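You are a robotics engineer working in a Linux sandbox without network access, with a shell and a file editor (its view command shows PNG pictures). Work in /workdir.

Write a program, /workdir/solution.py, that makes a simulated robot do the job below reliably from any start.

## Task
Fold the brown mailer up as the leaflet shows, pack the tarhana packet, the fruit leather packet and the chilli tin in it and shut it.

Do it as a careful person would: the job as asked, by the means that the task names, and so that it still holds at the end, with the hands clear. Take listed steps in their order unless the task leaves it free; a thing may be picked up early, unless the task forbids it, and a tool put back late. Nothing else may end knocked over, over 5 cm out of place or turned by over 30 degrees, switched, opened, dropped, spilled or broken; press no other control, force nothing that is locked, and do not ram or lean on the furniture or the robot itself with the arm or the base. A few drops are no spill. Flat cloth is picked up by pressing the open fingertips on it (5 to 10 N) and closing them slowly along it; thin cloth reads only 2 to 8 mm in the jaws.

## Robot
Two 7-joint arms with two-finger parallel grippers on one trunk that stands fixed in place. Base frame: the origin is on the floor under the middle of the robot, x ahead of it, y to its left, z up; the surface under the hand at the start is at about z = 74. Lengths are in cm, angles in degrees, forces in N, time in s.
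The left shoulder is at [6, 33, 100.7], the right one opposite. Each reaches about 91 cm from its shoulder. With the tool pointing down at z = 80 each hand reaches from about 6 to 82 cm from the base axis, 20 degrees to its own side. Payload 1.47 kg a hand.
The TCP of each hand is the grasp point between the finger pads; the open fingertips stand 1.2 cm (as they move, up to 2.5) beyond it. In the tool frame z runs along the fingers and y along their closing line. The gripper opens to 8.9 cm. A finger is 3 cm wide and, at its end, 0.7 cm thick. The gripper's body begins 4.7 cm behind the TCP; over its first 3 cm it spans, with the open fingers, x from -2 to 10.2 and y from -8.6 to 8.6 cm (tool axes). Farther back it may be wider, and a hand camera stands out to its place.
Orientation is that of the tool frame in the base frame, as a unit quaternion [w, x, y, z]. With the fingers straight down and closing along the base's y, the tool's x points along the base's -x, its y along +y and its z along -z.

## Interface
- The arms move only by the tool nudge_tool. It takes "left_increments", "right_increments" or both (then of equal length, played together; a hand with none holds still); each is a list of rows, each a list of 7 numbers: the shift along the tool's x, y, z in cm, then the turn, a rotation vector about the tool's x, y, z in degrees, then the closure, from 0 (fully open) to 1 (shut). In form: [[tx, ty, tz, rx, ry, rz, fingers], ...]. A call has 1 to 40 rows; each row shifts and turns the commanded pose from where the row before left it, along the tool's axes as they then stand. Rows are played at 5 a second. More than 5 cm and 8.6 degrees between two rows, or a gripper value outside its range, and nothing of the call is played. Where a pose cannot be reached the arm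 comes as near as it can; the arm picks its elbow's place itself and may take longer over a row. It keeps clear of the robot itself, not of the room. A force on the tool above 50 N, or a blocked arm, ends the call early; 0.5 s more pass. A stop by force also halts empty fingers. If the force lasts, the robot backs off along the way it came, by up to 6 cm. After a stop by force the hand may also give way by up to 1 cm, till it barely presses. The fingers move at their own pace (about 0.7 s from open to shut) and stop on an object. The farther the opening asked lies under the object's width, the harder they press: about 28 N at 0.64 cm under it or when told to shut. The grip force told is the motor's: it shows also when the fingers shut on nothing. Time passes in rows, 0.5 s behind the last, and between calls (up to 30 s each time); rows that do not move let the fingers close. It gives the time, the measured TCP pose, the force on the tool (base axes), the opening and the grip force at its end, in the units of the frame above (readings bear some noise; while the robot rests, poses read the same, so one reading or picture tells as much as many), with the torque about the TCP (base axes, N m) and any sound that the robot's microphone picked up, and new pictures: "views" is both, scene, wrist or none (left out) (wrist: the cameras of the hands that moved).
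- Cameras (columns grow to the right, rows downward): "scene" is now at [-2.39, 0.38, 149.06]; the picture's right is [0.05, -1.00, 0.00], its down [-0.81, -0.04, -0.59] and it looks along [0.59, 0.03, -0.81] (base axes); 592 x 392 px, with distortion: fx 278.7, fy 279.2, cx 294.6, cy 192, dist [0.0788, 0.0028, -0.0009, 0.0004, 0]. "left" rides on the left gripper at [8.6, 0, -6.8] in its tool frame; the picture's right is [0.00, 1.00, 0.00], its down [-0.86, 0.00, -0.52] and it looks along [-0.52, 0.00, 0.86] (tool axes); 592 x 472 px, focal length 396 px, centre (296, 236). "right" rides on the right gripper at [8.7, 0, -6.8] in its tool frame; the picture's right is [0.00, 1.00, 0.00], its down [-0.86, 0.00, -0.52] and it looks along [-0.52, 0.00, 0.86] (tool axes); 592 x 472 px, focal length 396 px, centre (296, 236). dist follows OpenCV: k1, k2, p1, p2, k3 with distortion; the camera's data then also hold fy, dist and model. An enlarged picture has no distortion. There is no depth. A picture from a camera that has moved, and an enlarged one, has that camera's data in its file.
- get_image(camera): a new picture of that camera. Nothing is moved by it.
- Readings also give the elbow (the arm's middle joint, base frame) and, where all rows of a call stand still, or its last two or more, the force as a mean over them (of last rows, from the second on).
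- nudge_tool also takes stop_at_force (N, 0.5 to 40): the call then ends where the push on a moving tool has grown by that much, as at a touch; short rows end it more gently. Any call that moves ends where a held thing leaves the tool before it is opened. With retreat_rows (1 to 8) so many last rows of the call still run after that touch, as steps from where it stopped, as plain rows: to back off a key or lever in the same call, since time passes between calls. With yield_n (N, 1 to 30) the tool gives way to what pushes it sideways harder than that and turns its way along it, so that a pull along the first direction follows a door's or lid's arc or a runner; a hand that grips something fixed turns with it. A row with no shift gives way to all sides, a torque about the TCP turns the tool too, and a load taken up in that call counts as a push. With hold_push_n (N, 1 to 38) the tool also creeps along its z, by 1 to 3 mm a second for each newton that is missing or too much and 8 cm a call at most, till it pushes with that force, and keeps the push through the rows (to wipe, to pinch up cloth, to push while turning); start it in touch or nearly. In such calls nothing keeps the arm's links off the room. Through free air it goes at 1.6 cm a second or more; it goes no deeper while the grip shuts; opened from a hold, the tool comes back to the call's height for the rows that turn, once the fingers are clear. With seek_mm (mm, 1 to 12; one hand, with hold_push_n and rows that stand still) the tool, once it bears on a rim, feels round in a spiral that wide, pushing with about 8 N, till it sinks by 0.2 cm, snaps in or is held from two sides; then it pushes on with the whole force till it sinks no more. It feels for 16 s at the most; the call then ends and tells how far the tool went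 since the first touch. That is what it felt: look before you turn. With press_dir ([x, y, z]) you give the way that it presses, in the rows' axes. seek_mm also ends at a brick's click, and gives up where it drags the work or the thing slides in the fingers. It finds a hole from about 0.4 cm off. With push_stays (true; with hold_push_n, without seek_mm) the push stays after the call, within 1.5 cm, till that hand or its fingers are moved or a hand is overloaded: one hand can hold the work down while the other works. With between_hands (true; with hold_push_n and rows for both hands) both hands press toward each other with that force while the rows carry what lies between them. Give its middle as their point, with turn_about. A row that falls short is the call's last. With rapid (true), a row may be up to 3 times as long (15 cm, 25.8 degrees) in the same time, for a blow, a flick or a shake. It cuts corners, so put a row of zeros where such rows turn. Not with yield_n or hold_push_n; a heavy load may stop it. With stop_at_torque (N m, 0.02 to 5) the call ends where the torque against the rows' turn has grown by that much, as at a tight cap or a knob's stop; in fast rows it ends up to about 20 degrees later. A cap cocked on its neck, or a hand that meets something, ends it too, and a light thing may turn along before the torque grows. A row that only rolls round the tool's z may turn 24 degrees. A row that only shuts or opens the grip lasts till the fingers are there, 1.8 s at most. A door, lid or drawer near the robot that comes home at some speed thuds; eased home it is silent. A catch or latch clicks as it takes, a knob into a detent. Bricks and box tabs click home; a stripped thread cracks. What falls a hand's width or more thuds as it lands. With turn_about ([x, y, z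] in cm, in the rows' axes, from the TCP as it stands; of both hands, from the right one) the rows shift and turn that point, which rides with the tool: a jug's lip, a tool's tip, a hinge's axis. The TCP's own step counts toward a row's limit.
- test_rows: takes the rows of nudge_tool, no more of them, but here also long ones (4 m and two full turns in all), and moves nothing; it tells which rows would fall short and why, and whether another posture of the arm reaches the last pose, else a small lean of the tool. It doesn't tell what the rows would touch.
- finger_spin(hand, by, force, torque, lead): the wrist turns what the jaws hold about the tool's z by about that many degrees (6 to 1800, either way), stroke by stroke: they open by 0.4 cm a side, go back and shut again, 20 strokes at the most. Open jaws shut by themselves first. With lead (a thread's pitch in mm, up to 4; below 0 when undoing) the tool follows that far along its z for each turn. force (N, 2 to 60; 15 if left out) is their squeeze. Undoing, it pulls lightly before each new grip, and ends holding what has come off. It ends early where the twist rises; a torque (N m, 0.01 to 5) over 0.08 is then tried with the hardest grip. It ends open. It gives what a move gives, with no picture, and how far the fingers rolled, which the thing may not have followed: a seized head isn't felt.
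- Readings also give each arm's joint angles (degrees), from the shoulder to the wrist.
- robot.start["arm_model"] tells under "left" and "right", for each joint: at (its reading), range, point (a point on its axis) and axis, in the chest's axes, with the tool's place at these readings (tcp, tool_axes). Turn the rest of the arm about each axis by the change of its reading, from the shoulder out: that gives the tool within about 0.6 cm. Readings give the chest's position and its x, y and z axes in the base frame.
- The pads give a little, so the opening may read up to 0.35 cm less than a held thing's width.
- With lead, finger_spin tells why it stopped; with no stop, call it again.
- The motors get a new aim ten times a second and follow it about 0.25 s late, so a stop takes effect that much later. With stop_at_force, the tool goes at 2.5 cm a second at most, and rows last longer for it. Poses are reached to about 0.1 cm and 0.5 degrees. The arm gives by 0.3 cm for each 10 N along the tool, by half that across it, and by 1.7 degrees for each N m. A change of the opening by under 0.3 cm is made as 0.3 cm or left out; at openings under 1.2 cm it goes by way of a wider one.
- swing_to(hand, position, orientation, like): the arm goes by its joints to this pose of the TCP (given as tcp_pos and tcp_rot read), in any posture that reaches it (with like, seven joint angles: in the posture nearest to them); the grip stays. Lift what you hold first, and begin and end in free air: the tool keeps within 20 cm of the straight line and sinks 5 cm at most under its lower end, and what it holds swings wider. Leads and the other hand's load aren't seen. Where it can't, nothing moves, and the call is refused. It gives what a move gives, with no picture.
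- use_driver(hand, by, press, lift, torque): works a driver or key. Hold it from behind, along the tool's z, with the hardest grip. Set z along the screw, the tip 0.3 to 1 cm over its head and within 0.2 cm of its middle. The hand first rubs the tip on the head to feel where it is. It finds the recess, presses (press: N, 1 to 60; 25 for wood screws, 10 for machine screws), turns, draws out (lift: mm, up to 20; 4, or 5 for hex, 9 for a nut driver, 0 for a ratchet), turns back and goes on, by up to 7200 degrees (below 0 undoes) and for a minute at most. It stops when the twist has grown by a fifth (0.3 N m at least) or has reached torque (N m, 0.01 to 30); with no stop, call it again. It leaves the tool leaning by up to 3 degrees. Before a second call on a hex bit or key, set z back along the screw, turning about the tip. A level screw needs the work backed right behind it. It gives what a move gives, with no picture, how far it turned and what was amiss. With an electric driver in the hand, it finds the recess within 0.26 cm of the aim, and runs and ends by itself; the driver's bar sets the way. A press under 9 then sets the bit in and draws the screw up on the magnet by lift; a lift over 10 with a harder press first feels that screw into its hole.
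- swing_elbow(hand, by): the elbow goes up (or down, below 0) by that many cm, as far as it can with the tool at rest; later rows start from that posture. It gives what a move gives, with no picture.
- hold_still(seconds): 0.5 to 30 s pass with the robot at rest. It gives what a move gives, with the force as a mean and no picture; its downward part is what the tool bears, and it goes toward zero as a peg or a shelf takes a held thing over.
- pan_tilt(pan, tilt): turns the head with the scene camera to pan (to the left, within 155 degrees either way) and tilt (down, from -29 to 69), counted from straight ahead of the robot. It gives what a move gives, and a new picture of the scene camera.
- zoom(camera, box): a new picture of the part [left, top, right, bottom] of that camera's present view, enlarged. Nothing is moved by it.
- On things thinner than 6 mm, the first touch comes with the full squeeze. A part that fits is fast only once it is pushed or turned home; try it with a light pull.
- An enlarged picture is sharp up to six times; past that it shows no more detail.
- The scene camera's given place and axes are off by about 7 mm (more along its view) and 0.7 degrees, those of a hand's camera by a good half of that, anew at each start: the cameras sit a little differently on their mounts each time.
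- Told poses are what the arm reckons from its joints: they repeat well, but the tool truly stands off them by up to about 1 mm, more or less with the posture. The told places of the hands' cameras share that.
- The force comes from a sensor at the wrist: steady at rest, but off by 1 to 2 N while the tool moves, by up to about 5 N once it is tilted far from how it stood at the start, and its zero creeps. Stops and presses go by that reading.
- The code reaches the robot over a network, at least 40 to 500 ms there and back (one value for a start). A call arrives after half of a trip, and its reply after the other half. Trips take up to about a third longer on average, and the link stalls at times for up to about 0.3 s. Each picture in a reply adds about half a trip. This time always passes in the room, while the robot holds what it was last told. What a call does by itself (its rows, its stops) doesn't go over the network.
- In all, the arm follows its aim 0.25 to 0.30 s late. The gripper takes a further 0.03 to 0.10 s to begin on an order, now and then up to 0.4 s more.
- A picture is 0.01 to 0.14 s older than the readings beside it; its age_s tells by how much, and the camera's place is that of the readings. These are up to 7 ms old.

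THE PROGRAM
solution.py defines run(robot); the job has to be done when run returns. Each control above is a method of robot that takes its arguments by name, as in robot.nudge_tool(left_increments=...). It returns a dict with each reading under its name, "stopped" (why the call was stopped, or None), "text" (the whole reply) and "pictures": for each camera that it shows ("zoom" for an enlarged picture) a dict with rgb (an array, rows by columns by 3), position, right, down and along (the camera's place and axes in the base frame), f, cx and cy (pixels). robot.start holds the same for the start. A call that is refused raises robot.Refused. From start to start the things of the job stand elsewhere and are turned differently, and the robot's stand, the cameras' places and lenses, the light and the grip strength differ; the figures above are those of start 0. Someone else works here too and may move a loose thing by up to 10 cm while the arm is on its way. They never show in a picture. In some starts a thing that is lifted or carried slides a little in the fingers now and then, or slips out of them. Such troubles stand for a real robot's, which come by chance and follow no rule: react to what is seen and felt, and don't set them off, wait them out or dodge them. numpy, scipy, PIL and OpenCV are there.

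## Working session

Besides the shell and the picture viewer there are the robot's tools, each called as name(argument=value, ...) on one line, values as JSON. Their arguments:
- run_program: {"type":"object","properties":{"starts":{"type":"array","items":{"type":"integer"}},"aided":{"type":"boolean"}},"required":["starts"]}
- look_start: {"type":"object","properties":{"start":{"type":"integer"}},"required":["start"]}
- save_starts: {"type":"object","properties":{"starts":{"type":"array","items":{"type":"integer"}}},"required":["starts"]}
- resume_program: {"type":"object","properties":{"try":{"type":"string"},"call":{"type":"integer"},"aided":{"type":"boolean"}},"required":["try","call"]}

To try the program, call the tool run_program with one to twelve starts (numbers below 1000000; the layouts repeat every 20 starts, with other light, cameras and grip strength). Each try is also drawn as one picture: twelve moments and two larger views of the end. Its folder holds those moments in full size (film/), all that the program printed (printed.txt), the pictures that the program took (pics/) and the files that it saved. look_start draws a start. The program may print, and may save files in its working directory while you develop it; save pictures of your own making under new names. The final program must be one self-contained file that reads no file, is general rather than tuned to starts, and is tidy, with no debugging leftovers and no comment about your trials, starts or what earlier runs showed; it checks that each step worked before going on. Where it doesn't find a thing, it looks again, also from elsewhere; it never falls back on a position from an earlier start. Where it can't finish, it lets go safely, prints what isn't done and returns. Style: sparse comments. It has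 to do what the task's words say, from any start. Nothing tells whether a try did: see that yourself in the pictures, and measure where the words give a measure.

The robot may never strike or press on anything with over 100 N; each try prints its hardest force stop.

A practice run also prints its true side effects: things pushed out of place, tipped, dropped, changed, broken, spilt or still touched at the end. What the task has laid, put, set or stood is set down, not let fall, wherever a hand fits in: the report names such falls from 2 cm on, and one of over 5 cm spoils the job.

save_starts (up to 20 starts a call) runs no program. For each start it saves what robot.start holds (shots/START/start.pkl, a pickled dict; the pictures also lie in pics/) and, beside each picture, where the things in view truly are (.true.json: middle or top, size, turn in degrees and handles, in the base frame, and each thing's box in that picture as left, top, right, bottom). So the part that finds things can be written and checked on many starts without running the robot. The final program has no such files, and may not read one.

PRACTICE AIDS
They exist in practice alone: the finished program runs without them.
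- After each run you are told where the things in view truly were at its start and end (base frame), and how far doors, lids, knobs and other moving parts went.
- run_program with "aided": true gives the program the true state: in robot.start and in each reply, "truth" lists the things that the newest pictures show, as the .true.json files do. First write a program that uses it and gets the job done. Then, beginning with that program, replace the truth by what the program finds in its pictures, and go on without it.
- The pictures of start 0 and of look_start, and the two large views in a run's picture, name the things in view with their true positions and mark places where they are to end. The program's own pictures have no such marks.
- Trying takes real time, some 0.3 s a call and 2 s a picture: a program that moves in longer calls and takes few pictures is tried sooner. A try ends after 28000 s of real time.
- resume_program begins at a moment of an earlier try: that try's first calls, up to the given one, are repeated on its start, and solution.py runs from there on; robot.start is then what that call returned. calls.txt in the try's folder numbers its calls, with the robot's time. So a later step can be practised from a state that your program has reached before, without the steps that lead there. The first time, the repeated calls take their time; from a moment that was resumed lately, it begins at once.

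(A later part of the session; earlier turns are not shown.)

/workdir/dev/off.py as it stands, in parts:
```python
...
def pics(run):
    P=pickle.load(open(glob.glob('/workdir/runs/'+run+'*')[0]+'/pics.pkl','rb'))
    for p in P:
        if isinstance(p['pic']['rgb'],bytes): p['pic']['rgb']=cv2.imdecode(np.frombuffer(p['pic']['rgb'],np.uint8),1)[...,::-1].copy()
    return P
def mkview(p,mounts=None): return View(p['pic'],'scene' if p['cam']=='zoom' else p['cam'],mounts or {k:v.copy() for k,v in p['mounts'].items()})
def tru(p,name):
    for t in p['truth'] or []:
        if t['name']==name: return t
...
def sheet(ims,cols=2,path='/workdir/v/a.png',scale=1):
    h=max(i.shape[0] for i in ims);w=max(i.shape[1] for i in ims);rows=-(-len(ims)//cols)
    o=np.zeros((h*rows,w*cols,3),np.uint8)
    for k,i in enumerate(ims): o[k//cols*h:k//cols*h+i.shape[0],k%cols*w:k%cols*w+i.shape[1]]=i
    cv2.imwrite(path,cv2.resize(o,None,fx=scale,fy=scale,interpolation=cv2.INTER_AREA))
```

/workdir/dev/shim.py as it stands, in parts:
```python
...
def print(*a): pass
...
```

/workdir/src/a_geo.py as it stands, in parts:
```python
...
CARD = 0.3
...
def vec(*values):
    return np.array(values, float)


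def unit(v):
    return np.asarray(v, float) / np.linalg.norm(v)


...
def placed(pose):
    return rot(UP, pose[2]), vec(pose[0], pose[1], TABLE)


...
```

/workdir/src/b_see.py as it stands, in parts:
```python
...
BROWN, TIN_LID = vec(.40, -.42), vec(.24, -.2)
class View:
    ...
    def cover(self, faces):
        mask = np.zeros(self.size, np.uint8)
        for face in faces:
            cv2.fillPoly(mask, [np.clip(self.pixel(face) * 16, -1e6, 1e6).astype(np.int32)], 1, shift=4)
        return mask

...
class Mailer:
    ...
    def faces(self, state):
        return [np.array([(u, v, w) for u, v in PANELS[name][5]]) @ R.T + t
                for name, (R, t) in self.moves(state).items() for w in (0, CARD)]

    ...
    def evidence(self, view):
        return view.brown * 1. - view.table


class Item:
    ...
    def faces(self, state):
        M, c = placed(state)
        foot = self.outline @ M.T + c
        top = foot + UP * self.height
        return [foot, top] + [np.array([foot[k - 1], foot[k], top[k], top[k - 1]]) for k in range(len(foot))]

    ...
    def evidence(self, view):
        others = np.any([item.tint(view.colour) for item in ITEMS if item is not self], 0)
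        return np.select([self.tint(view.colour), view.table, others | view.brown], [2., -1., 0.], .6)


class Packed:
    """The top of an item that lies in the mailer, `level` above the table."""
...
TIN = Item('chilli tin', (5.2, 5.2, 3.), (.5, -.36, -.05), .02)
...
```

```bash
cd /workdir && ls runs | tail -14; ls runs/057_start201; grep -nE "FAILED|==|packed|pick |seek |moved|STOP|heard|REFUSED" runs/057_start201/log.txt | sed -n '/roll\|fold_side left/,$p' | cut -c1-210 | tail -75
```

```text
056_start118
056_start119
057_start200
057_start201
057_start202
057_start204
057_start205
057_start207
057_start209
057_start211
057_start212
057_start213
057_start215
057_start216
calls.txt
film
film.png
log.txt
pics
pics.pkl
printed.txt
solution.py
281:[320 746s] == fold_side left True pose [ 43.9  -0.  -89.7] (B91 lid0) err [ 0.  -0.   0.3] rt=86/90 ri=93/90
283:[322 746s] seek chilli tin [ 51.3 -43.9   0.4] ([51.3, -44.1, 75.5], -65.0)
284:[324 754s]     pack/carry_in/pick r e [ 0. -0.  0.] F [ 1.2 -1.   0.1] o 8.88 0.0 [-12   7  -2 126   0  47   0] 
285:[326 756s]     pack/carry_in/pick r e [0. 0. 0.] F [ 1.  -0.7 -0.1] o 7.6 0.0 [-12  12  -2 128   1  40  -1] 
286:[327 758s]     pack/carry_in/pick r e [-0. -0.  0.] F [ 1.  -0.8 -0.1] o 7.6 0.0 [-12  18  -2 129   1  33  -1] 
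287:[328 761s]     pack/carry_in/pick r e [-0.1 -0.   0. ] F [ 0.9 -0.9  0.3] o 5.12 17.6 [-12  18  -2 129   1  33  -1] 
288:[328 761s] pick chilli tin right [ 51.4 -44.3   0.4] ([51.3, -44.1, 75.5], -65.0)
291:[331 768s] moved False pose [ 43.9  -0.  -89.7] (B91 lid0) err [ 0.  -0.   0.3] B=89/91 rt=86/90 ri=93/90
292:[332 770s] STOP pack/carry_in stopped in row 6 (right hand): the held thing left the tool; the commanded pose is now the measured one
296:[333 773s] FAILED pack chilli tin Stuck('the chilli tin slipped out of the fingers') carry_in:1336/check_load:843
303:[340 785s] packed chilli tin None [14.8 -1.6  1.5 85.   0. ]
304:[341 785s] seek chilli tin [ 42.  -14.7  -1.5] ([42.3, -14.8, 75.5], 85.0)
305:[343 794s]     pack/carry_in/pick r e [ 0.  -0.1 -0.1] F [ 1.  -1.   0.2] o 8.88 0.1 [ 25  -4   1 139   0  45   0] 
306:[345 796s]     pack/carry_in/pick r e [ 0.1 -0.   0.1] F [ 1.6 -0.8  1.5] o 7.6 0.0 [ 25   2   1 141   0  36   0] 
307:[346 798s]     pack/carry_in/pick r e [ 0.  -0.1 -0.1] F [ 1.2 -1.2  0. ] o 7.55 0.0 [ 25  10   1 142  -1  28   0] 
308:[347 801s]     pack/carry_in/pick r e [ 0.1 -0.1 -0. ] F [ 1.1 -1.   0. ] o 5.12 27.3 [ 25  10   1 142  -1  28   0] 
309:[347 801s] pick chilli tin right [ 42.5 -14.9   3.2] ([42.3, -14.8, 75.5], 85.0)
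312:[350 808s] moved True pose [ 43.9  -0.  -89.7] (B91 lid0) err [ 8.5  0.4 40.3] B=91/91 rt=86/90 ri=93/90
316:[356 820s] heard thud pack/carry_in/set_down
333:[375 849s] packed chilli tin None [ 28.7 -89.2 -71.4  79.   88. ]
334:[375 849s] FAILED pack chilli tin Stuck('the chilli tin is not in its place in the mailer') 
338:[379 856s] packed chilli tin None [ 28.7 -89.2 -71.4  79.   88. ]
339:[398 892s] seek chilli tin [ 91.8 -46.7   0.2] ([63.0, 104.0, 2.6], -45.0)
340:[398 892s] pick chilli tin None [ 91.8 -46.7   0.2] ([63.0, 104.0, 2.6], -45.0)
341:[400 901s]     carry_in/park/pick r e [ 0. -0. -0.] F [ 0.  -2.1 -0.3] o 8.85 0.1 [-8 52  0 86  7 -6 -6] 
343:[421 934s] seek chilli tin [ 91.8 -46.7   0.9] ([63.0, 104.0, 2.6], -45.0)
344:[423 942s]     carry_in/park/pick r e [ 0.  0. -0.] F [-0.1 -1.8 -0.6] o 8.85 0.0 [-8 52  0 86  6 -6 -6] 
346:[444 976s] seek chilli tin [ 91.8 -46.8  -0.7] ([63.0, 104.0, 2.6], -45.0)
347:[446 984s]     carry_in/park/pick r e [-0.1  0.  -0. ] F [ 0.  -1.8 -0.4] o 8.85 0.0 [-8 52  0 86  6 -6 -6] 
349:[467 1016s] seek chilli tin [ 91.8 -46.7  -0.5] ([63.0, 104.0, 2.6], -45.0)
350:[469 1024s]     carry_in/park/pick r e [-0.1  0.  -0.1] F [-0.3 -2.  -0.6] o 8.85 0.2 [-8 52  0 86  8 -6 -7] 
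352:[490 1058s] seek chilli tin [ 91.7 -46.7   0.6] ([63.0, 104.0, 2.6], -45.0)
353:[492 1066s]     carry_in/park/pick r e [-0.1 -0.  -0. ] F [ 0.1 -1.6 -0.6] o 8.85 0.1 [-8 52  0 86  8 -6 -6] 
355:[513 1098s] seek chilli tin [ 91.8 -46.7  -0.5] ([63.0, 104.0, 2.6], -45.0)
356:[515 1106s]     carry_in/park/pick r e [ 0.1  0.1 -0. ] F [-0.1 -1.9 -0.5] o 8.85 0.0 [-8 52  0 85  7 -6 -6] 
358:[536 1138s] seek chilli tin [ 91.9 -46.7  -0.6] ([63.0, 104.0, 2.6], -45.0)
359:[538 1146s]     carry_in/park/pick r e [-0.  -0.1 -0. ] F [ 0.2 -1.9 -0.3] o 8.85 0.0 [-8 53  0 85  9 -6 -8] 
361:[561 1182s] seek chilli tin [ 91.8 -48.8  -0.1] ([63.0, 104.0, 2.6], -45.0)
362:[563 1190s]     carry_in/park/pick r e [-0.  0.  0.] F [ 0.  -2.  -0.2] o 8.85 0.1 [-10  53   0  84   7  -6  -6] 
364:[586 1226s] seek chilli tin [ 91.7 -48.8   0. ] ([63.0, 104.0, 2.6], -45.0)
365:[586 1226s] FAILED pack chilli tin Stuck('cannot get hold of the chilli tin') carry_in:1321/park:891/pick:835
369:[590 1230s] packed chilli tin None [ 28.7 -89.2 -71.4  79.   88. ]
370:[609 1263s] seek chilli tin [ 91.8 -46.7  -0.7] ([63.0, 104.0, 2.6], -45.0)
371:[609 1263s] pick chilli tin None [ 91.8 -46.7  -0.7] ([63.0, 104.0, 2.6], -45.0)
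372:[611 1272s]     carry_in/park/pick r e [-0.  -0.  -0.1] F [-0.2 -2.   0. ] o 8.85 0.0 [-8 52  0 86  5 -6 -4] 
374:[632 1305s] seek chilli tin [ 91.8 -46.6   0.2] ([63.0, 104.0, 2.6], -45.0)
375:[634 1314s]     carry_in/park/pick r e [ 0.  -0.1  0.1] F [-0.2 -1.9  0. ] o 8.85 0.0 [-8 52 -1 86  6 -6 -5] 
377:[655 1347s] seek chilli tin [ 91.8 -46.8   0.1] ([63.0, 104.0, 2.6], -45.0)
378:[657 1355s]     carry_in/park/pick r e [-0. -0. -0.] F [ 0.1 -2.2  0.2] o 8.85 0.1 [-9 52  0 86  6 -6 -6] 
380:[678 1389s] seek chilli tin [ 91.8 -46.8   0.3] ([63.0, 104.0, 2.6], -45.0)
381:[680 1397s]     carry_in/park/pick r e [-0.1  0.  -0. ] F [ 0.1 -2.2  0.2] o 8.85 0.0 [-9 52  0 86  3 -6 -3] 
383:[701 1429s] seek chilli tin [ 91.7 -46.6   0.2] ([63.0, 104.0, 2.6], -45.0)
384:[703 1437s]     carry_in/park/pick r e [-0.   0.  -0.1] F [-0.4 -2.1  0.1] o 8.85 0.0 [-8 52  0 86  5 -6 -5] 
386:[724 1469s] seek chilli tin [ 91.7 -46.7  -0.7] ([63.0, 104.0, 2.6], -45.0)
387:[726 1477s]     carry_in/park/pick r e [-0.1  0.   0. ] F [ 0.1 -2.   0.3] o 8.85 0.1 [-8 52  0 86  9 -6 -8] 
389:[741 1498s] seek chilli tin [82.5 44.5  5.3] ([63.0, 104.0, 2.6], -45.0)
390:[743 1505s]     carry_in/park/pick l e [0.  0.  0.1] F [-0.7 -1.   0.7] o 8.88 0.0 [-8 57 -2 51  2 59 -1] 
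398:[749 1513s] FAILED pack chilli tin Stuck('the left hand fell short of its way') carry_in:1321/park:891/pick:820/seek:755/glances:687/stand_aside:667/rise:554/move:498
402:[753 1520s] packed chilli tin None [ 28.7 -89.2 -71.4  79.   88. ]
403:[766 1542s] seek chilli tin [93.9 35.4 -0.3] ([63.0, 104.0, 2.6], -45.0)
404:[766 1542s] pick chilli tin None [93.9 35.4 -0.3] ([63.0, 104.0, 2.6], -45.0)
405:[766 1542s] pick chilli tin None [93.9 35.4 -0.3] ([63.0, 104.0, 2.6], -45.0)
406:[766 1542s] FAILED pack chilli tin Stuck('cannot reach the chilli tin') carry_in:1321/park:893
409:[768 1550s] == pack chilli tin False pose [ 36.9  14.1 145.6] (B91 lid0) err [-0.   0.1 -0.4] rt=86/90 ri=93/90
```

```bash
cd /workdir && sed -n 292,336p runs/057_start201/log.txt | cut -c1-200
```

```text
[332 770s] STOP pack/carry_in stopped in row 6 (right hand): the held thing left the tool; the commanded pose is now the measured one
[332 770s]     pack/carry_in r e [ 0.  -3.9  5.5] F [ 1.4 -0.8  0.1] o 4.92 0.0 [   8    6   30  132   -5   43 -139] 
[333 773s]     pack/carry_in l e [0. 0. 0.] F [-0.6 -0.1  0.3] o 0.0 22.7 [  19  -22   -4  134   -1   69 -164] 
[333 773s]     pack/carry_in r e [0. 0. 0.] F [ 1.3 -0.7  0.1] o 4.92 0.2 [  13   18   28  128  -14   37 -128] 
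[333 773s] FAILED pack chilli tin Stuck('the chilli tin slipped out of the fingers') carry_in:1336/check_load:843
[334 774s]     let_go r e [-0. -0. -0.] F [ 1.1 -0.9  0.1] o 6.92 0.1 [  13   18   28  128  -14   37 -129] 
[335 779s]     let_go r e [-0.  -0.  -0.1] F [ 1.1 -1.   0. ] o 6.92 0.0 [  10    7   32  124   -5   50 -135] 
[336 781s]     let_go/rise r e [-0.  -0.1  0. ] F [ 1.3 -0.9  0.1] o 6.92 0.1 [   9    0   32  115    0   65 -139] 
[337 782s]     let_go/retire l e [-0. -0.  0.] F [-0.6 -0.2  0.3] o 0.0 22.9 [  19  -22   -4  133   -1   69 -164] 
[338 785s]     let_go/retire r e [-0.  -0.1 -0.2] F [ 1.  -0.9 -0.1] o 6.92 0.0 [   1  -23   11  134    5   69 -170] 
[339 785s] locate pose [ 43.9  -0.  -89.7] (B91 lid0) err [ 0.  -0.   0.3] rt=86/90 ri=93/90
[340 785s] packed chilli tin None [14.8 -1.6  1.5 85.   0. ]
[341 785s] seek chilli tin [ 42.  -14.7  -1.5] ([42.3, -14.8, 75.5], 85.0)
[343 794s]     pack/carry_in/pick r e [ 0.  -0.1 -0.1] F [ 1.  -1.   0.2] o 8.88 0.1 [ 25  -4   1 139   0  45   0] 
[345 796s]     pack/carry_in/pick r e [ 0.1 -0.   0.1] F [ 1.6 -0.8  1.5] o 7.6 0.0 [ 25   2   1 141   0  36   0] 
[346 798s]     pack/carry_in/pick r e [ 0.  -0.1 -0.1] F [ 1.2 -1.2  0. ] o 7.55 0.0 [ 25  10   1 142  -1  28   0] 
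[347 801s]     pack/carry_in/pick r e [ 0.1 -0.1 -0. ] F [ 1.1 -1.   0. ] o 5.12 27.3 [ 25  10   1 142  -1  28   0] 
[347 801s] pick chilli tin right [ 42.5 -14.9   3.2] ([42.3, -14.8, 75.5], 85.0)
[348 802s]     pack/carry_in r e [-0.  -0.2 -0.1] F [ 1.4 -0.7 -0.6] o 5.12 27.8 [ 25   5   2 142   0  34   0] 
[349 808s]     pack/carry_in/travel r e [ 0.  -0.1 -0.1] F [ 1.2 -0.7 -0.6] o 5.12 27.4 [  17   -2    3  147    0   34 -160] 
[350 808s] moved True pose [ 43.9  -0.  -89.7] (B91 lid0) err [ 8.5  0.4 40.3] B=91/91 rt=86/90 ri=93/90
[353 808s] locate pose [  35.3   -0.2 -130.5] (B91 lid0) err [-0.1  0.2 -0.5] B=91/91 rt=86/90 ri=93/90
[354 815s]     pack/carry_in r e [0.1 0.4 0.4] F [-2.4 -1.1 11.1] o 5.12 27.6 [ 24   9  27 139  -7  32 -83] 
[355 817s]     pack/carry_in/set_down r e [0.1 0.4 2.4] F [-0.5 -2.6  4.5] o 5.12 27.5 [ 24   9  28 139  -6  32 -84] 
[356 820s] heard thud pack/carry_in/set_down
[356 820s]     pack/carry_in/set_down r e [0.  0.  0.1] F [ 0.9 -1.2  1.1] o 5.67 0.0 [ 23   9  28 139  -6  32 -84] 
[357 821s]     pack/carry_in r e [ 0.  -0.1 -0.1] F [ 1.2 -1.2  0. ] o 5.67 0.1 [ 23   2  29 137  -2  41 -86] 
[358 822s]     slide/ready/ready l e [ 0.  0. -0.] F [-0.1 -0.5  0.4] o 4.95 0.1 [  19  -24   -4  135   -1   69 -164] 
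[360 827s]     slide/ready/ready l e [-0.1 -0.   0.1] F [-1.7 -0.3  0. ] o 4.95 0.0 [  -4   49    9   98   52  104 -150] 
[361 830s]     pack/slide r e [0.  0.6 0.9] F [-4.2 -1.1 15.9] o 0.0 17.3 [ 23  11  28 129  -6  40 -84] 
[362 831s]     pack/slide r e [0.1 0.7 4.1] F [ 1.  -3.1  2.3] o 0.0 17.1 [ 23  11  29 130  -5  39 -85] 
[363 833s]     slide/hold/touch l e [ 0. -0.  0.] F [0.1 1.2 1.2] o 4.95 0.1 [  -3   49   10  100   52  100 -152] 
[364 835s]     slide/hold/touch l e [ 0.  -0.1  0.9] F [-1.6  0.5  1. ] o 4.95 0.0 [  -3   50   10  100   52  100 -152] 
[365 836s]     pack/slide/hold l e [ 0.  -0.1  0.3] F [-2.3  1.4  9.9] o 4.95 0.0 [  -3   50   10  100   52   99 -152] 
[366 839s]     pack/slide r e [ 0. -0. -0.] F [ 1.2 -1.3 -0.2] o 0.0 17.3 [ 22   6  30 137  -2  37 -87] 
[367 840s]     pack/slide r e [-0. -0.  0.] F [ 1.3 -1.2  0. ] o 0.0 16.8 [ 22  -2  30 132   3  48 -90] 
[368 842s]     pack/slide l e [-0.1 -0.   0.1] F [-1.8 -0.3 -0.2] o 4.95 0.1 [  -6   49    9   97   51  104 -149] 
[369 844s]     pack r e [ 0.   0.  -0.1] F [ 1.2 -1.2 -0.1] o 0.0 17.1 [  31  -50   19  162   16   67 -102] 
[370 846s]     pack/retire l e [-0.1 -0.1  0. ] F [-1.5 -0.2  0.7] o 4.95 0.1 [ -19   26    6  106   44  123 -147] 
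[371 849s]     pack/retire r e [-0.   0.1 -0. ] F [ 1.2 -1.4  0. ] o 0.0 17.1 [  15  -24   -1  135    0   69 -125] 
[374 849s] locate pose [ 36.9  14.1 145.6] (B91 lid0) err [-0.   0.1 -0.4] rt=86/90 ri=93/90
[375 849s] packed chilli tin None [ 28.7 -89.2 -71.4  79.   88. ]
[375 849s] FAILED pack chilli tin Stuck('the chilli tin is not in its place in the mailer') 
[376 854s]     let_go/retire l e [ 0.  0. -0.] F [-1.7 -0.5  0.2] o 4.95 0.0 [ -29   36    0   89   32  137 -154] 
[377 856s]     let_go/retire r e [ 0.  -0.1 -0. ] F [ 1.1 -1.2 -0.1] o 0.0 17.6 [  22  -13   11  125    3   68 -108] 
```

```bash
cd /workdir && grep -nE "FAILED|==|packed|pick |seek |moved|STOP|heard|REFUSED" runs/057_start212/log.txt | sed -n '/== pack tarh/,$p' | cut -c1-200 | head -30; echo; grep -nE "FAILED|==|packed|pick |seek |moved|STOP|heard|REFUSED" runs/057_start204/log.txt | sed -n '/fold_side left/,/== pack chil/p' | grep -v "pick [lr] e" | cut -c1-200 | head -30
```

```text
306:[350 728s] == pack tarhana packet True pose [ 46.7   0.  -90.8] (B91 lid0) err [0.1 0.  0.2] rt=87/90
308:[352 728s] seek fruit leather packet [ 50.6  41.  138.2] ([50.1, 40.8, 75.0], -46.0)
309:[354 735s]     pack/carry_in/pick l e [-0.   0.1 -0. ] F [-0.3  0.1 -0.3] o 8.88 0.1 [-11   6   0 129   0  45 -52] 
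310:[356 736s]     pack/carry_in/pick l e [ 0.   0.1 -0. ] F [ 0.  -0.1  0. ] o 6.36 0.0 [-11  10   1 132   0  38 -56] 
311:[357 739s]     pack/carry_in/pick l e [0. 0. 0.] F [-0.4  0.2  0. ] o 6.36 0.1 [-11  16   1 133   0  31 -56] 
312:[358 741s]     pack/carry_in/pick l e [-0.  0.  0.] F [-0.2  0.4 -0.1] o 3.96 5.0 [-11  16   1 133   0  31 -56] 
313:[358 741s] pick fruit leather packet left [ 50.1  41.  134.1] ([50.1, 40.8, 75.0], -46.0)
316:[361 747s] moved False pose [ 46.7   0.  -90.7] (B91 lid0) err [0.1 0.  0.3] B=89/91 rt=87/90
317:[362 750s] STOP pack/carry_in stopped in row 7 (left hand): the held thing left the tool; the commanded pose is now the measured one
321:[363 752s] FAILED pack fruit leather packet Stuck('the fruit leather packet slipped out of the fingers') carry_in:1336/check_load:843
328:[370 762s] packed fruit leather packet None [-12.2  -0.2   1.    0.    0. ]
329:[371 762s] seek fruit leather packet [46.7 12.6 -1.9] ([46.6, 12.2, 75.0], 179.0)
330:[373 770s]     pack/carry_in/pick l e [-0.1  0.  -0.1] F [-0.5  0.  -0.2] o 8.88 0.0 [ 26   6   1 129   0  45  25] 
331:[375 770s] seek fruit leather packet [46.7 12.6 -1.6] ([46.6, 12.2, 75.0], 179.0)
332:[376 772s]     pack/carry_in/pick l e [-0.1  0.  -0.1] F [-0.4  0.2 -0.3] o 8.88 0.0 [ 26   6   1 129   0  45  26] 
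333:[378 772s] seek fruit leather packet [46.7 12.6 -2.2] ([46.6, 12.2, 75.0], 179.0)
334:[379 774s]     pack/carry_in/pick l e [-0.1  0.  -0.1] F [-0.3  0.1 -0.2] o 8.88 0.0 [ 26   6   1 129   0  45  25] 
335:[381 774s] seek fruit leather packet [46.7 12.6 -2.3] ([46.6, 12.2, 75.0], 179.0)
336:[382 776s]     pack/carry_in/pick l e [-0.1  0.  -0.1] F [-0.3  0.2 -0.1] o 8.88 0.0 [ 26   6   1 129   0  45  25] 
337:[384 776s] seek fruit leather packet [46.7 12.6 -1.8] ([46.6, 12.2, 75.0], 179.0)
338:[385 778s]     pack/carry_in/pick l e [-0.1  0.  -0.1] F [-0.4  0.1  0. ] o 8.88 0.1 [ 26   6   1 129   0  45  25] 
339:[387 778s] seek fruit leather packet [46.7 12.6 -1.4] ([46.6, 12.2, 75.0], 179.0)
340:[388 780s]     pack/carry_in/pick l e [-0.1  0.  -0.1] F [-0.4  0.2  0. ] o 8.88 0.1 [ 26   6   1 129   0  45  26] 
341:[390 780s] seek fruit leather packet [46.6 12.7 -2. ] ([46.6, 12.2, 75.0], 179.0)
342:[391 782s]     pack/carry_in/pick l e [-0.  -0.  -0.1] F [-0.4  0.2 -0.2] o 8.88 0.1 [ 26   6   1 129   0  45  25] 
343:[393 782s] seek fruit leather packet [46.7 12.6 -1.5] ([46.6, 12.2, 75.0], 179.0)
344:[394 784s]     pack/carry_in/pick l e [-0.1  0.  -0.1] F [-0.3  0.2  0. ] o 8.88 0.0 [ 26   6   1 129   0  45  26] 
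345:[396 784s] seek fruit leather packet [46.6 12.6 -1.8] ([46.6, 12.2, 75.0], 179.0)
346:[396 784s] FAILED pack fruit leather packet Stuck('cannot get hold of the fruit leather packet') carry_in:1319/pick:835
353:[403 796s] packed fruit leather packet None [-12.2  -0.2   1.    0.    0. ]

288:[329 703s] == fold_side left True pose [ 46.5  -0.  -90.5] (B91 lid0) err [-0.1  0.1 -0.5] lt=87/90
290:[331 703s] seek chilli tin [ 49.8 -40.8  -0.2] ([50.0, -41.2, 75.5], -168.0)
295:[337 716s] pick chilli tin right [ 50.1 -41.2  -3. ] ([50.0, -41.2, 75.5], -168.0)
298:[340 723s] moved False pose [ 46.5  -0.  -90.5] (B91 lid0) err [-0.1  0.1 -0.5] B=89/91
317:[360 756s] packed chilli tin None [ 4.4 -2.4  1.8 26.   0. ]
318:[360 756s] FAILED pack chilli tin Stuck('the chilli tin is not in its place in the mailer') 
322:[364 760s] packed chilli tin None [ 4.4 -2.4  1.8 26.   0. ]
323:[387 798s] FAILED pack chilli tin Stuck('cannot find the chilli tin') carry_in:1318/seek:760
327:[391 804s] packed chilli tin [ 5.  -2.5] [ 4.4 -2.4  1.8 26.   0. ]
334:[399 819s] packed chilli tin [ 5.  -2.5] [ 4.4 -2.4  1.8 26.   0. ]
335:[399 819s] == pack chilli tin True pose [ 46.5  -0.  -90.4] (B91 lid0) err [-0.1 -0.  -0.4] lt=87/90
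```

```bash
cd /workdir && for f in runs/05*/log.txt; do grep -H -A1 "left the tool" $f | cut -c1-190; done; grep -H "slipped out" runs/05*/log.txt | cut -c1-150; ls -d runs/05* | wc -l
```

```text
runs/050_start12/log.txt:[384 838s] STOP close_lid stopped in row 3 (right hand): the held thing left the tool; the commanded pose is now the measured one
runs/050_start12/log.txt-[384 838s]     close_lid r e [ 0.   0.1 -4.4] F [-0.4 -0.2  0.2] o 7.97 0.1 [ 47   5   0 131   0  44 -37] 
runs/051_start12/log.txt:[384 825s] STOP close_lid stopped in row 6 (right hand): the held thing left the tool; the commanded pose is now the measured one
runs/051_start12/log.txt-[384 825s]     close_lid r e [-0.7  0.1  3.2] F [-0.6  0.  -0.2] o 5.0 2.5 [ 52   6  -8 123   5  54 -44] 
--
runs/051_start12/log.txt:[391 833s] STOP close_lid stopped in row 4 (right hand): the held thing left the tool; the commanded pose is now the measured one
runs/051_start12/log.txt-[391 833s]     close_lid r e [0.6 0.3 2.7] F [-0.1  0.3  2.4] o 5.68 2.8 [ 56   2  -8 137 -33  30  -9] 
runs/052_start11/log.txt:[355 702s] STOP fold_side/roll_in stopped in row 7 (right hand): the held thing left the tool; the commanded pose is now the measured one
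runs/052_start11/log.txt-[355 702s]     fold_side/roll_in r e [-0.2  0.8  2. ] F [-0.7  0.   2.2] o 4.68 0.3 [  23   27    4  111    4   39 -153] 
runs/052_start12/log.txt:[508 913s] STOP close_lid stopped in row 4 (right hand): the held thing left the tool; the commanded pose is now the measured one
runs/052_start12/log.txt-[508 913s]     close_lid r e [ 0.  -0.1 -3.1] F [-0.4 -0.1 -1.1] o 7.88 0.0 [ 23   2  20 125  -5  49 -41] 
runs/052_start13/log.txt:[110 212s] STOP raise_back stopped in row 4 (left hand): the held thing left the tool; the commanded pose is now the measured one
runs/052_start13/log.txt-[110 212s]     raise_back l e [ 0.  -0.   2.5] F [-0.2  0.1  0.5] o 0.0 22.6 [ 18   3  26 142 -15  30 147] 
--
runs/052_start13/log.txt:[250 527s] STOP fold_side/seat stopped in row 4 (right hand): the held thing left the tool; the commanded pose is now the measured one
runs/052_start13/log.txt-[250 527s]     fold_side/seat r e [-0.   0.2  0.1] F [0.  0.  0.6] o 0.0 21.6 [  26    6    7  134   -1   39 -146] 
--
runs/052_start13/log.txt:[516 1000s] STOP close_lid stopped in row 3 (right hand): the held thing left the tool; the commanded pose is now the measured one
runs/052_start13/log.txt-[516 1000s]     close_lid r e [-0.1 -0.1 -5.1] F [-0.1 -0.2 -0.8] o 7.93 0.1 [ 25   2  21 129  -5  46 -38] 
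--
runs/052_start13/log.txt:[562 1063s] STOP close_lid stopped in row 4 (right hand): the held thing left the tool; the commanded pose is now the measured one
runs/052_start13/log.txt-[562 1063s]     close_lid r e [0.1 0.1 0.5] F [ 0.9 -0.4  1.1] o 7.93 0.4 [ 28   8  19 133  -4  40 -34] 
runs/052_start15/log.txt:[301 674s] STOP fold_side/roll_in stopped in row 15 (right hand): the held thing left the tool; the commanded pose is now the measured one
runs/052_start15/log.txt-[301 674s]     fold_side/roll_in r e [0.1 0.  0.1] F [ 0.  -1.   1.9] o 3.0 0.5 [  26   19    6  128   -4   33 -145] 
--
runs/052_start15/log.txt:[335 762s] STOP fold_side/roll_in stopped in row 14 (left hand): the held thing left the tool; the commanded pose is now the measured one
runs/052_start15/log.txt-[335 762s]     fold_side/roll_in l e [ 0.1 -0.1  0.1] F [-1.3 -0.3  1.2] o 3.0 0.5 [  28   18    4  129   -3   33 -145] 
--
runs/052_start15/log.txt:[535 1123s] STOP close_lid stopped in row 4 (right hand): the held thing left the tool; the commanded pose is now the measured one
runs/052_start15/log.txt-[535 1123s]     close_lid r e [0.1 0.  0.2] F [ 1.4 -0.7  2.1] o 7.84 1.0 [ 22  12  19 128  -7  41 -39] 
--
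runs/052_start15/log.txt:[543 1140s] STOP close_lid stopped in row 3 (right hand): the held thing left the tool; the commanded pose is now the measured one
runs/052_start15/log.txt-[543 1140s]     close_lid r e [-0.1 -0.1 -3.8] F [ 0.4 -1.  -0.1] o 7.84 0.0 [ 21   7  20 126  -3  48 -41] 
runs/052_start16/log.txt:[301 661s] STOP fold_side/roll_in stopped in row 15 (right hand): the held thing left the tool; the commanded pose is now the measured one
runs/052_start16/log.txt-[301 661s]     fold_side/roll_in r e [0.1 0.1 0.2] F [0.  0.4 2. ] o 3.04 1.8 [  26   25    3  119   -2   37 -150] 
runs/052_start4/log.txt:[291 574s] STOP fold_side/roll_in stopped in row 15 (right hand): the held thing left the tool; the commanded pose is now the measured one
runs/052_start4/log.txt-[291 574s]     fold_side/roll_in r e [ 0.2 -0.   0.3] F [-0.4 -0.8  0.5] o 2.96 1.7 [  26   18    5  129   -2   33 -146] 
--
runs/052_start4/log.txt:[529 984s] STOP close_lid stopped in row 4 (right hand): the held thing left the tool; the commanded pose is now the measured one
runs/052_start4/log.txt-[529 984s]     close_lid r e [ 0.  -0.  -3.1] F [ 0.  -0.5 -0.3] o 7.96 0.1 [ 24   6  18 121  -6  49 -43] 
--
runs/052_start4/log.txt:[582 1050s] STOP close_lid stopped in row 4 (right hand): the held thing left the tool; the commanded pose is now the measured one
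runs/052_start4/log.txt-[582 1050s]     close_lid r e [ 0.  -0.1 -3. ] F [ 0.4 -0.4  0.2] o 7.96 0.1 [ 26   4  17 124  -6  49 -37] 
--
runs/052_start4/log.txt:[635 1120s] STOP close_lid stopped in row 3 (right hand): the held thing left the tool; the commanded pose is now the measured one
runs/052_start4/log.txt-[635 1120s]     close_lid r e [ 0.   0.  -3.1] F [ 0.2 -0.4  0.1] o 7.96 0.2 [ 26   4  20 127  -2  49 -35] 
runs/052_start7/log.txt:[592 1232s] STOP close_lid stopped in row 3 (right hand): the held thing left the tool; the commanded pose is now the measured one
runs/052_start7/log.txt-[592 1232s]     close_lid r e [ 0.2 -0.   0.5] F [ 0.5 -0.6  1.2] o 8.0 0.7 [ 24  13  18 127  -7  41 -42] 
runs/052_start9/log.txt:[294 555s] STOP fold_side/roll_in stopped in row 7 (right hand): the held thing left the tool; the commanded pose is now the measured one
runs/052_start9/log.txt-[294 555s]     fold_side/roll_in r e [0.  1.5 3.2] F [-1.1 -0.9  3.4] o 4.67 2.2 [  25   13    7  132    4   31 -148] 
--
runs/052_start9/log.txt:[297 568s] STOP fold_side/roll_in stopped in row 7 (right hand): the held thing left the tool; the commanded pose is now the measured one
runs/052_start9/log.txt-[297 568s]     fold_side/roll_in r e [ 0.  -0.2 -0.2] F [ 0.5  0.1 -0.1] o 3.2 0.3 [  25    9    6  128   -1   43 -148] 
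--
runs/052_start9/log.txt:[329 629s] STOP fold_side/roll_in stopped in row 7 (right hand): the held thing left the tool; the commanded pose is now the measured one
runs/052_start9/log.txt-[329 629s]     fold_side/roll_in r e [ 0.  0. -0.] F [ 0.4 -0.2 -0.4] o 3.0 0.1 [  26    4    8  135   -1   41 -145] 
--
runs/052_start9/log.txt:[361 682s] STOP fold_side/roll_in stopped in row 7 (right hand): the held thing left the tool; the commanded pose is now the measured one
runs/052_start9/log.txt-[361 682s]     fold_side/roll_in r e [-0.1  0.  -1. ] F [ 0.9  0.  -0.1] o 3.0 0.0 [  26    7    7  133   -2   41 -146] 
runs/054_start101/log.txt:[291 639s] STOP fold_side/roll_in stopped in row 15 (left hand): the held thing left the tool; the commanded pose is now the measured one
runs/054_start101/log.txt-[291 639s]     fold_side/roll_in l e [0.  0.  0.2] F [-0.8 -0.2  0.8] o 2.95 1.6 [  28   15    6  133   -3   32 -144] 
runs/054_start103/log.txt:[270 628s] STOP fold_side/roll_in stopped in row 15 (left hand): the held thing left the tool; the commanded pose is now the measured one
runs/054_start103/log.txt-[270 628s]     fold_side/roll_in l e [-0.1 -0.1  0.2] F [ 0.1 -0.4  2.9] o 3.04 0.6 [  29   15    5  134   -2   31 -144] 
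runs/054_start106/log.txt:[492 1048s] STOP close_lid stopped in row 3 (right hand): the held thing left the tool; the commanded pose is now the measured one
runs/054_start106/log.txt-[492 1048s]     close_lid r e [-0.1  0.  -4.3] F [-0.1  0.3  0.5] o 8.07 0.3 [ 23   8  21 127  -4  46 -42] 
--
runs/054_start106/log.txt:[578 1184s] STOP close_lid stopped in row 3 (right hand): the held thing left the tool; the commanded pose is now the measured one
runs/054_start106/log.txt-[578 1184s]     close_lid r e [-0.1  0.1 -4.3] F [ 0.1  0.2 -1. ] o 8.04 0.1 [ 25   3  22 133  -1  44 -39] 
runs/054_start108/log.txt:[289 682s] STOP fold_side/roll_in stopped in row 15 (left hand): the held thing left the tool; the commanded pose is now the measured one
runs/054_start108/log.txt-[289 682s]     fold_side/roll_in l e [ 0.1 -0.   0.2] F [-0.1  0.2  1.3] o 2.89 2.0 [  27   18    5  128   -3   33 -146] 
runs/054_start114/log.txt:[487 922s] STOP close_lid stopped in row 16 (right hand): the held thing left the tool; the commanded pose is now the measured one
runs/054_start114/log.txt-[487 922s]     close_lid r e [-0.3  0.1  3.3] F [1.1 0.3 1.1] o 4.85 2.7 [ 31   4  14 136 -33  29 -17] 
runs/054_start118/log.txt:[283 654s] STOP fold_side/roll_in stopped in row 15 (left hand): the held thing left the tool; the commanded pose is now the measured one
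runs/054_start118/log.txt-[283 654s]     fold_side/roll_in l e [ 0.  -0.1  0. ] F [-0.5 -1.2  1.3] o 3.05 0.0 [  26   19    6  129   -4   33 -145] 
--
runs/054_start118/log.txt:[513 1090s] STOP close_lid stopped in row 3 (right hand): the held thing left the tool; the commanded pose is now the measured one
runs/054_start118/log.txt-[513 1090s]     close_lid r e [-0.1 -0.  -4.3] F [ 0.   0.1 -0.5] o 7.87 0.0 [ 21   6  22 129  -3  45 -39] 
runs/054_start119/log.txt:[47 86s] STOP clear_table/park stopped in row 11 (left hand): the held thing left the tool; the commanded pose is now the measured one
runs/054_start119/log.txt-[47 86s]     clear_table/park l e [ 11.1 -11.2  -0. ] F [-0.4  0.2  0. ] o 3.65 0.1 [-10  21  -2 118  16  32 -50] 
--
runs/054_start119/log.txt:[153 297s] STOP raise_back stopped in row 4 (left hand): the held thing left the tool; the commanded pose is now the measured one
runs/054_start119/log.txt-[153 297s]     raise_back l e [-0.   0.  -0.2] F [-1.   0.4 -0.4] o 0.0 23.1 [ 25  -2  18 137  -7  38 138] 
--
runs/054_start119/log.txt:[385 819s] STOP pack/carry_in/travel stopped in row 18 (right hand): the held thing left the tool; the commanded pose is now the measured one
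runs/054_start119/log.txt-[385 819s]     pack/carry_in/travel r e [ 1.7 -5.9 -0.2] F [-0.1 -0.1 -0.1] o 4.92 0.1 [  -8    3   18  143   -2   35 -115] 
runs/056_start103/log.txt:[253 604s] STOP fold_side/roll_in stopped in row 15 (left hand): the held thing left the tool; the commanded pose is now the measured one
runs/056_start103/log.txt-[253 604s]     fold_side/roll_in l e [-0.   0.1  0. ] F [ 0.6 -0.5  0.2] o 2.87 2.3 [  28   15    6  134   -3   31 -144] 
runs/056_start106/log.txt:[272 626s] STOP fold_side/roll_in stopped in row 15 (left hand): the held thing left the tool; the commanded pose is now the measured one
runs/056_start106/log.txt-[272 626s]     fold_side/roll_in l e [-0.1  0.1  0.1] F [-0.6 -1.   0.9] o 3.15 0.8 [  28   18    4  129   -2   33 -147] 
runs/056_start110/log.txt:[307 610s] STOP fold_side/roll_in stopped in row 15 (right hand): the held thing left the tool; the commanded pose is now the measured one
runs/056_start110/log.txt-[307 610s]     fold_side/roll_in r e [0.1 0.1 0.1] F [ 0.3 -0.6  3.2] o 2.91 1.4 [  26   18    6  129   -4   33 -146] 
runs/056_start119/log.txt:[34 61s] STOP clear_table/park stopped in row 5 (left hand): the held thing left the tool; the commanded pose is now the measured one
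runs/056_start119/log.txt-[34 61s]     clear_table/park l e [ 5.4 -5.   0.1] F [-0.7  0.  -0.1] o 4.87 0.0 [ -1  17  -3 122   2  40  65] 
--
runs/056_start119/log.txt:[320 669s] STOP fold_side/roll_in stopped in row 15 (right hand): the held thing left the tool; the commanded pose is now the measured one
runs/056_start119/log.txt-[320 669s]     fold_side/roll_in r e [0.1 0.1 0.2] F [-0.1 -0.2  1. ] o 2.83 2.1 [  27   18    5  128   -3   33 -146] 
--
runs/056_start119/log.txt:[354 754s] STOP fold_side/roll_in stopped in row 15 (left hand): the held thing left the tool; the commanded pose is now the measured one
runs/056_start119/log.txt-[354 754s]     fold_side/roll_in l e [0.2 0.2 0.2] F [-1.2 -0.3  1.4] o 2.83 0.0 [  26   18    5  128   -4   34 -145] 
runs/057_start200/log.txt:[250 502s] STOP fold_side/roll_in stopped in row 15 (right hand): the held thing left the tool; the commanded pose is now the measured one
runs/057_start200/log.txt-[250 502s]     fold_side/roll_in r e [0.1 0.1 0.1] F [-0.2 -0.3  0.2] o 3.0 2.1 [  28   15    6  133   -2   31 -144] 
runs/057_start201/log.txt:[332 770s] STOP pack/carry_in stopped in row 6 (right hand): the held thing left the tool; the commanded pose is now the measured one
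runs/057_start201/log.txt-[332 770s]     pack/carry_in r e [ 0.  -3.9  5.5] F [ 1.4 -0.8  0.1] o 4.92 0.0 [   8    6   30  132   -5   43 -139] 
runs/057_start204/log.txt:[285 604s] STOP fold_side/roll_in stopped in row 15 (right hand): the held thing left the tool; the commanded pose is now the measured one
runs/057_start204/log.txt-[285 604s]     fold_side/roll_in r e [-0.  -0.2 -0.1] F [ 0.4 -0.8  0.1] o 2.75 2.5 [  26   18    6  129   -4   33 -146] 
--
runs/057_start204/log.txt:[319 685s] STOP fold_side/roll_in stopped in row 14 (left hand): the held thing left the tool; the commanded pose is now the measured one
runs/057_start204/log.txt-[319 685s]     fold_side/roll_in l e [ 0.1 -0.1  0.3] F [-0.6 -1.1  0.8] o 3.13 0.5 [  27   18    5  128   -4   33 -145] 
runs/057_start207/log.txt:[310 690s] STOP fold_side/roll_in stopped in row 15 (left hand): the held thing left the tool; the commanded pose is now the measured one
runs/057_start207/log.txt-[310 690s]     fold_side/roll_in l e [ 0.1 -0.2  0.2] F [-0.1 -0.8  2.3] o 2.99 0.9 [  27   18    5  129   -3   33 -145] 
runs/057_start211/log.txt:[168 306s] STOP raise_front stopped in row 2 (right hand): the held thing left the tool; the commanded pose is now the measured one
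runs/057_start211/log.txt-[168 306s]     raise_front r e [-0.  -0.  -0.1] F [ 0.5 -0.2 -0.3] o 8.88 0.1 [19 39  0 99 59 45 64] 
runs/057_start212/log.txt:[362 750s] STOP pack/carry_in stopped in row 7 (left hand): the held thing left the tool; the commanded pose is now the measured one
runs/057_start212/log.txt-[362 750s]     pack/carry_in l e [-1.   3.   2.6] F [-0.2  0.2  0.1] o 3.77 0.0 [   6   16   29  122  -11   45 -138] 
runs/057_start213/log.txt:[265 580s] STOP fold_side/roll_in stopped in row 15 (left hand): the held thing left the tool; the commanded pose is now the measured one
runs/057_start213/log.txt-[265 580s]     fold_side/roll_in l e [ 0.1 -0.1  0.2] F [-0.2  0.3  0.6] o 3.04 1.7 [  28   15    6  133   -3   31 -144] 
runs/057_start216/log.txt:[287 603s] STOP fold_side/roll_in stopped in row 15 (right hand): the held thing left the tool; the commanded pose is now the measured one
runs/057_start216/log.txt-[287 603s]     fold_side/roll_in r e [0.1 0.1 0.3] F [-0.1  0.4  1.2] o 3.0 1.8 [  28   24    1  120   -1   36 -150] 
runs/054_start119/log.txt:[48 89s] FAILED clear_table Stuck('the fruit leather packet slipped out of the fingers') park:900/check_load:842
runs/054_start119/log.txt:[386 821s] FAILED pack chilli tin Stuck('the chilli tin slipped out of the fingers') carry_in:1332/check_load:842
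runs/056_start119/log.txt:[35 63s] FAILED clear_table Stuck('the tarhana packet slipped out of the fingers') park:901/check_load:843
runs/057_start201/log.txt:[333 773s] FAILED pack chilli tin Stuck('the chilli tin slipped out of the fingers') carry_in:1336/check_load:843
runs/057_start212/log.txt:[363 752s] FAILED pack fruit leather packet Stuck('the fruit leather packet slipped out of the fingers') carry_in:1336/check
42
```

```bash
cd /workdir && cat > /tmp/a.py <<'E'
exec(open('/workdir/dev/off.py').read())
P=pics('057_start204')
ims=[]
for p in P:
    if p['n'] in (360,364,391,399):
        v=mkview(p); print(p['n'],p['fn'])
        M,c=placed(p['pose']); t=tru(p,'chilli tin')
        body=Packed(TIN,CARD); st=vec(*t['centre'][:2],0)
        m=v.cover(body.faces(st))>0
        print(np.percentile(v.colour[m],[10,50,90],axis=0).T, np.percentile(v.light[m],[10,50,90]), body.evidence(v)[m].mean())
        ims.append(v.data['rgb'][...,::-1])
sheet(ims,2)
E
python3 /tmp/a.py
```

```text
360 pack/find_packed/close_up
[[ 0.28  0.3   0.37]
 [-0.37 -0.31 -0.27]] [-0.15 -0.08 -0.05] 0.15200562983814214
364 pack/find_packed/close_up
[[ 0.28  0.3   0.36]
 [-0.36 -0.31 -0.27]] [-0.15 -0.08 -0.05] 0.14487632508833923
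391 pack/find_packed/close_up
[[ 0.26  0.29  0.35]
 [-0.33 -0.25 -0.22]] [-0.09  0.04  0.2 ] 0.7764051883878937
399 pack/find_packed/close_up
[[ 0.26  0.3   0.35]
 [-0.33 -0.25 -0.22]] [-0.11  0.02  0.18] 0.7733168622606548
```

View /workdir/v/a.png

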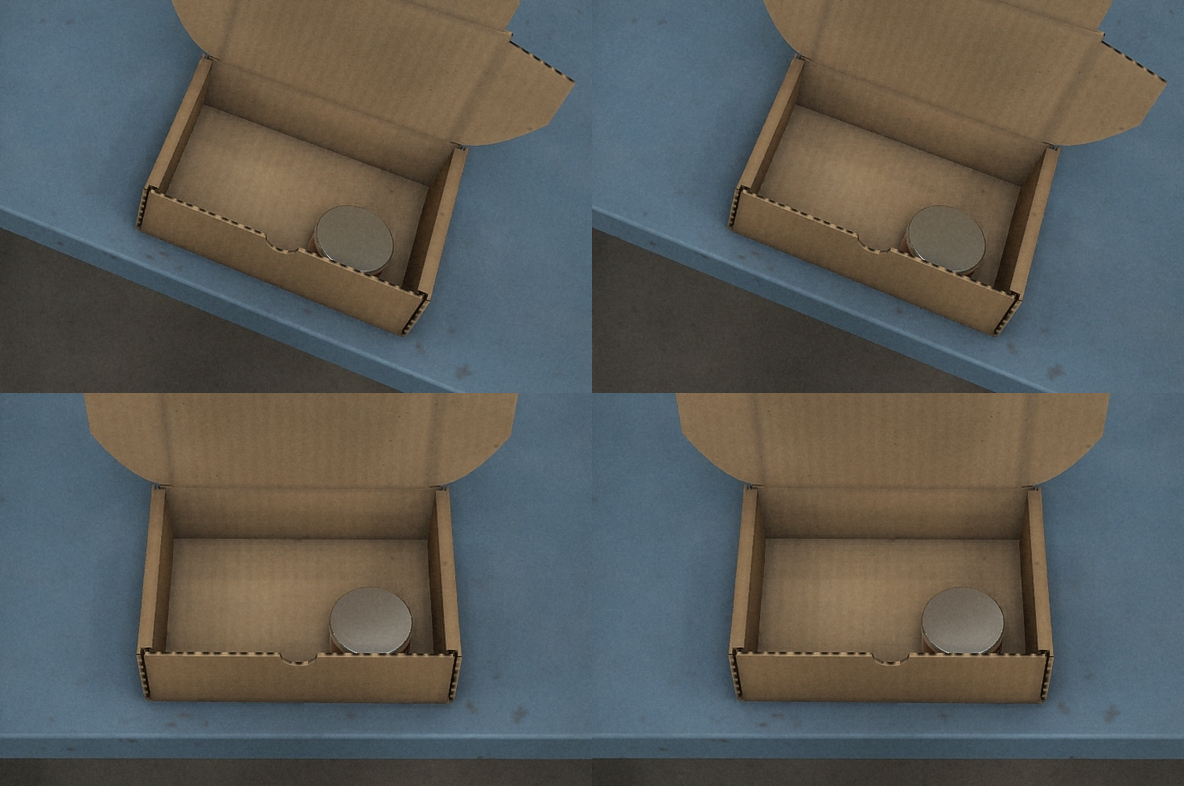

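```bash
cd /workdir && grep -H "FAILED" runs/05[467]*/log.txt | grep -v "057_start201\|057_start212" | sed 's/runs.//; s/.log.txt//' | cut -c1-140 | grep -v "054.*close_lid\|054.*flat"; grep -H "moved True" runs/05*/log.txt | sed 's/runs.//; s/.log.txt//' | cut -c1-130
cat > /tmp/a.py <<'E'
exec(open('/workdir/dev/off.py').read())
import os
for d in sorted(glob.glob('/workdir/runs/05[67]*')):
    P=pics(os.path.basename(d)) if 0 else pickle.load(open(d+'/pics.pkl','rb'))
    for p in P:
        if 'find_packed' in p['fn'] and 'tin' in p['stage']:
            p['pic']['rgb']=cv2.imdecode(np.frombuffer(p['pic']['rgb'],np.uint8),1)[...,::-1].copy()
            v=mkview(p); t=tru(p,'chilli tin')
            if not t or abs(t['centre'][1])>9: continue
            body=Packed(TIN,CARD); st=vec(*t['centre'][:2],0)
            m=cv2.erode(v.cover(body.faces(st)),np.ones((7,7)))>0
            M,c=placed(p['pose'])
            fl=v.cover([np.array([(-8,-1,.3),(0,-1,.3),(0,5,.3),(-8,5,.3)])@M.T+c])>0
            card=np.median(v.colour[fl],0)
            s=v.colour@unit(BROWN)-card@unit(BROWN)
            print(os.path.basename(d),card,np.percentile(s[fl],[1,50,99]),np.percentile(s[m],[10,50,80]))
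            break
E
python3 /tmp/a.py
```

```text
054_start103:[343 743s] FAILED pack chilli tin Stuck('cannot get hold of the chilli tin') carry_in:1320/pick:834
054_start103:[376 778s] FAILED pack chilli tin Stuck('cannot get hold of the chilli tin') carry_in:1320/pick:834
054_start103:[409 815s] FAILED pack chilli tin Stuck('cannot get hold of the chilli tin') carry_in:1320/pick:834
054_start106:[315 710s] FAILED pack fruit leather packet Stuck('found nothing to hold down') push:1354/hold_wall:1301/hold:645
054_start119:[48 89s] FAILED clear_table Stuck('the fruit leather packet slipped out of the fingers') park:900/check_load:842
054_start119:[155 303s] FAILED raise_back Stuck('the card is not between the fingers') check_pinch:1045
054_start119:[386 821s] FAILED pack chilli tin Stuck('the chilli tin slipped out of the fingers') carry_in:1332/check_load:842
056_start119:[35 63s] FAILED clear_table Stuck('the tarhana packet slipped out of the fingers') park:901/check_load:843
057_start202:[298 692s] FAILED pack chilli tin Refused('it found no way there; nothing moved') slide:1348/ready:635/ready:565/swing:546/call
057_start204:[360 756s] FAILED pack chilli tin Stuck('the chilli tin is not in its place in the mailer') 
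057_start204:[387 798s] FAILED pack chilli tin Stuck('cannot find the chilli tin') carry_in:1318/seek:760
052_start12:[317 627s] moved True pose [ 45.8   0.1 -89.8] (B83 lid0) err [-0.1  0.1  0.2] F=89/81 B=89/83
052_start12:[361 680s] moved True pose [ 45.9   0.1 -90. ] (B83 lid0) err [-0.   0.1  0. ] F=89/81 B=89/83
052_start12:[404 740s] moved True pose [ 45.9  -0.4 -90. ] (B83 lid0) err [-0.1 -0.  -0. ] F=89/81 B=89/83
057_start201:[350 808s] moved True pose [ 43.9  -0.  -89.7] (B91 lid0) err [ 8.5  0.4 40.3] B=91/91 rt=86/90 ri=93/90
056_start103 [ 0.4  -0.42] [-0.03 -0.    0.02] [-0.36 -0.28 -0.21]
056_start106 [ 0.4 -0.4] [-0.02 -0.    0.02] [-0.23 -0.2  -0.17]
056_start108 [ 0.38 -0.42] [-0.02 -0.    0.02] [-0.3  -0.24 -0.17]
056_start110 [ 0.39 -0.41] [-0.02 -0.    0.02] [-0.26 -0.21 -0.16]
056_start118 [ 0.39 -0.41] [-0.02 -0.    0.02] [-0.29 -0.23 -0.18]
056_start119 [ 0.39 -0.41] [-0.02 -0.    0.02] [-0.26 -0.21 -0.17]
057_start200 [ 0.39 -0.4 ] [-0.02 -0.    0.02] [-0.27 -0.23 -0.19]
057_start202 [ 0.39 -0.42] [-0.19 -0.    0.02] [-0.32 -0.22 -0.17]
057_start204 [ 0.4  -0.41] [-0.03  0.    0.03] [-0.17 -0.14 -0.12]
057_start205 [ 0.39 -0.41] [-0.02  0.    0.02] [-0.27 -0.22 -0.18]
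057_start207 [ 0.4  -0.42] [-0.02 -0.    0.02] [-0.28 -0.23 -0.19]
057_start209 [ 0.39 -0.41] [-0.03 -0.    0.03] [-0.3  -0.24 -0.2 ]
057_start211 [ 0.4  -0.42] [-0.03 -0.    0.03] [-0.2  -0.16 -0.14]
057_start212 [ 0.39 -0.41] [-0.02 -0.    0.02] [-0.28 -0.21 -0.18]
057_start213 [ 0.39 -0.42] [-0.02  0.    0.02] [-0.34 -0.27 -0.2 ]
057_start215 [ 0.39 -0.42] [-0.02 -0.    0.02] [-0.34 -0.27 -0.21]
057_start216 [ 0.39 -0.39] [-0.02 -0.    0.02] [-0.19 -0.16 -0.14]
```

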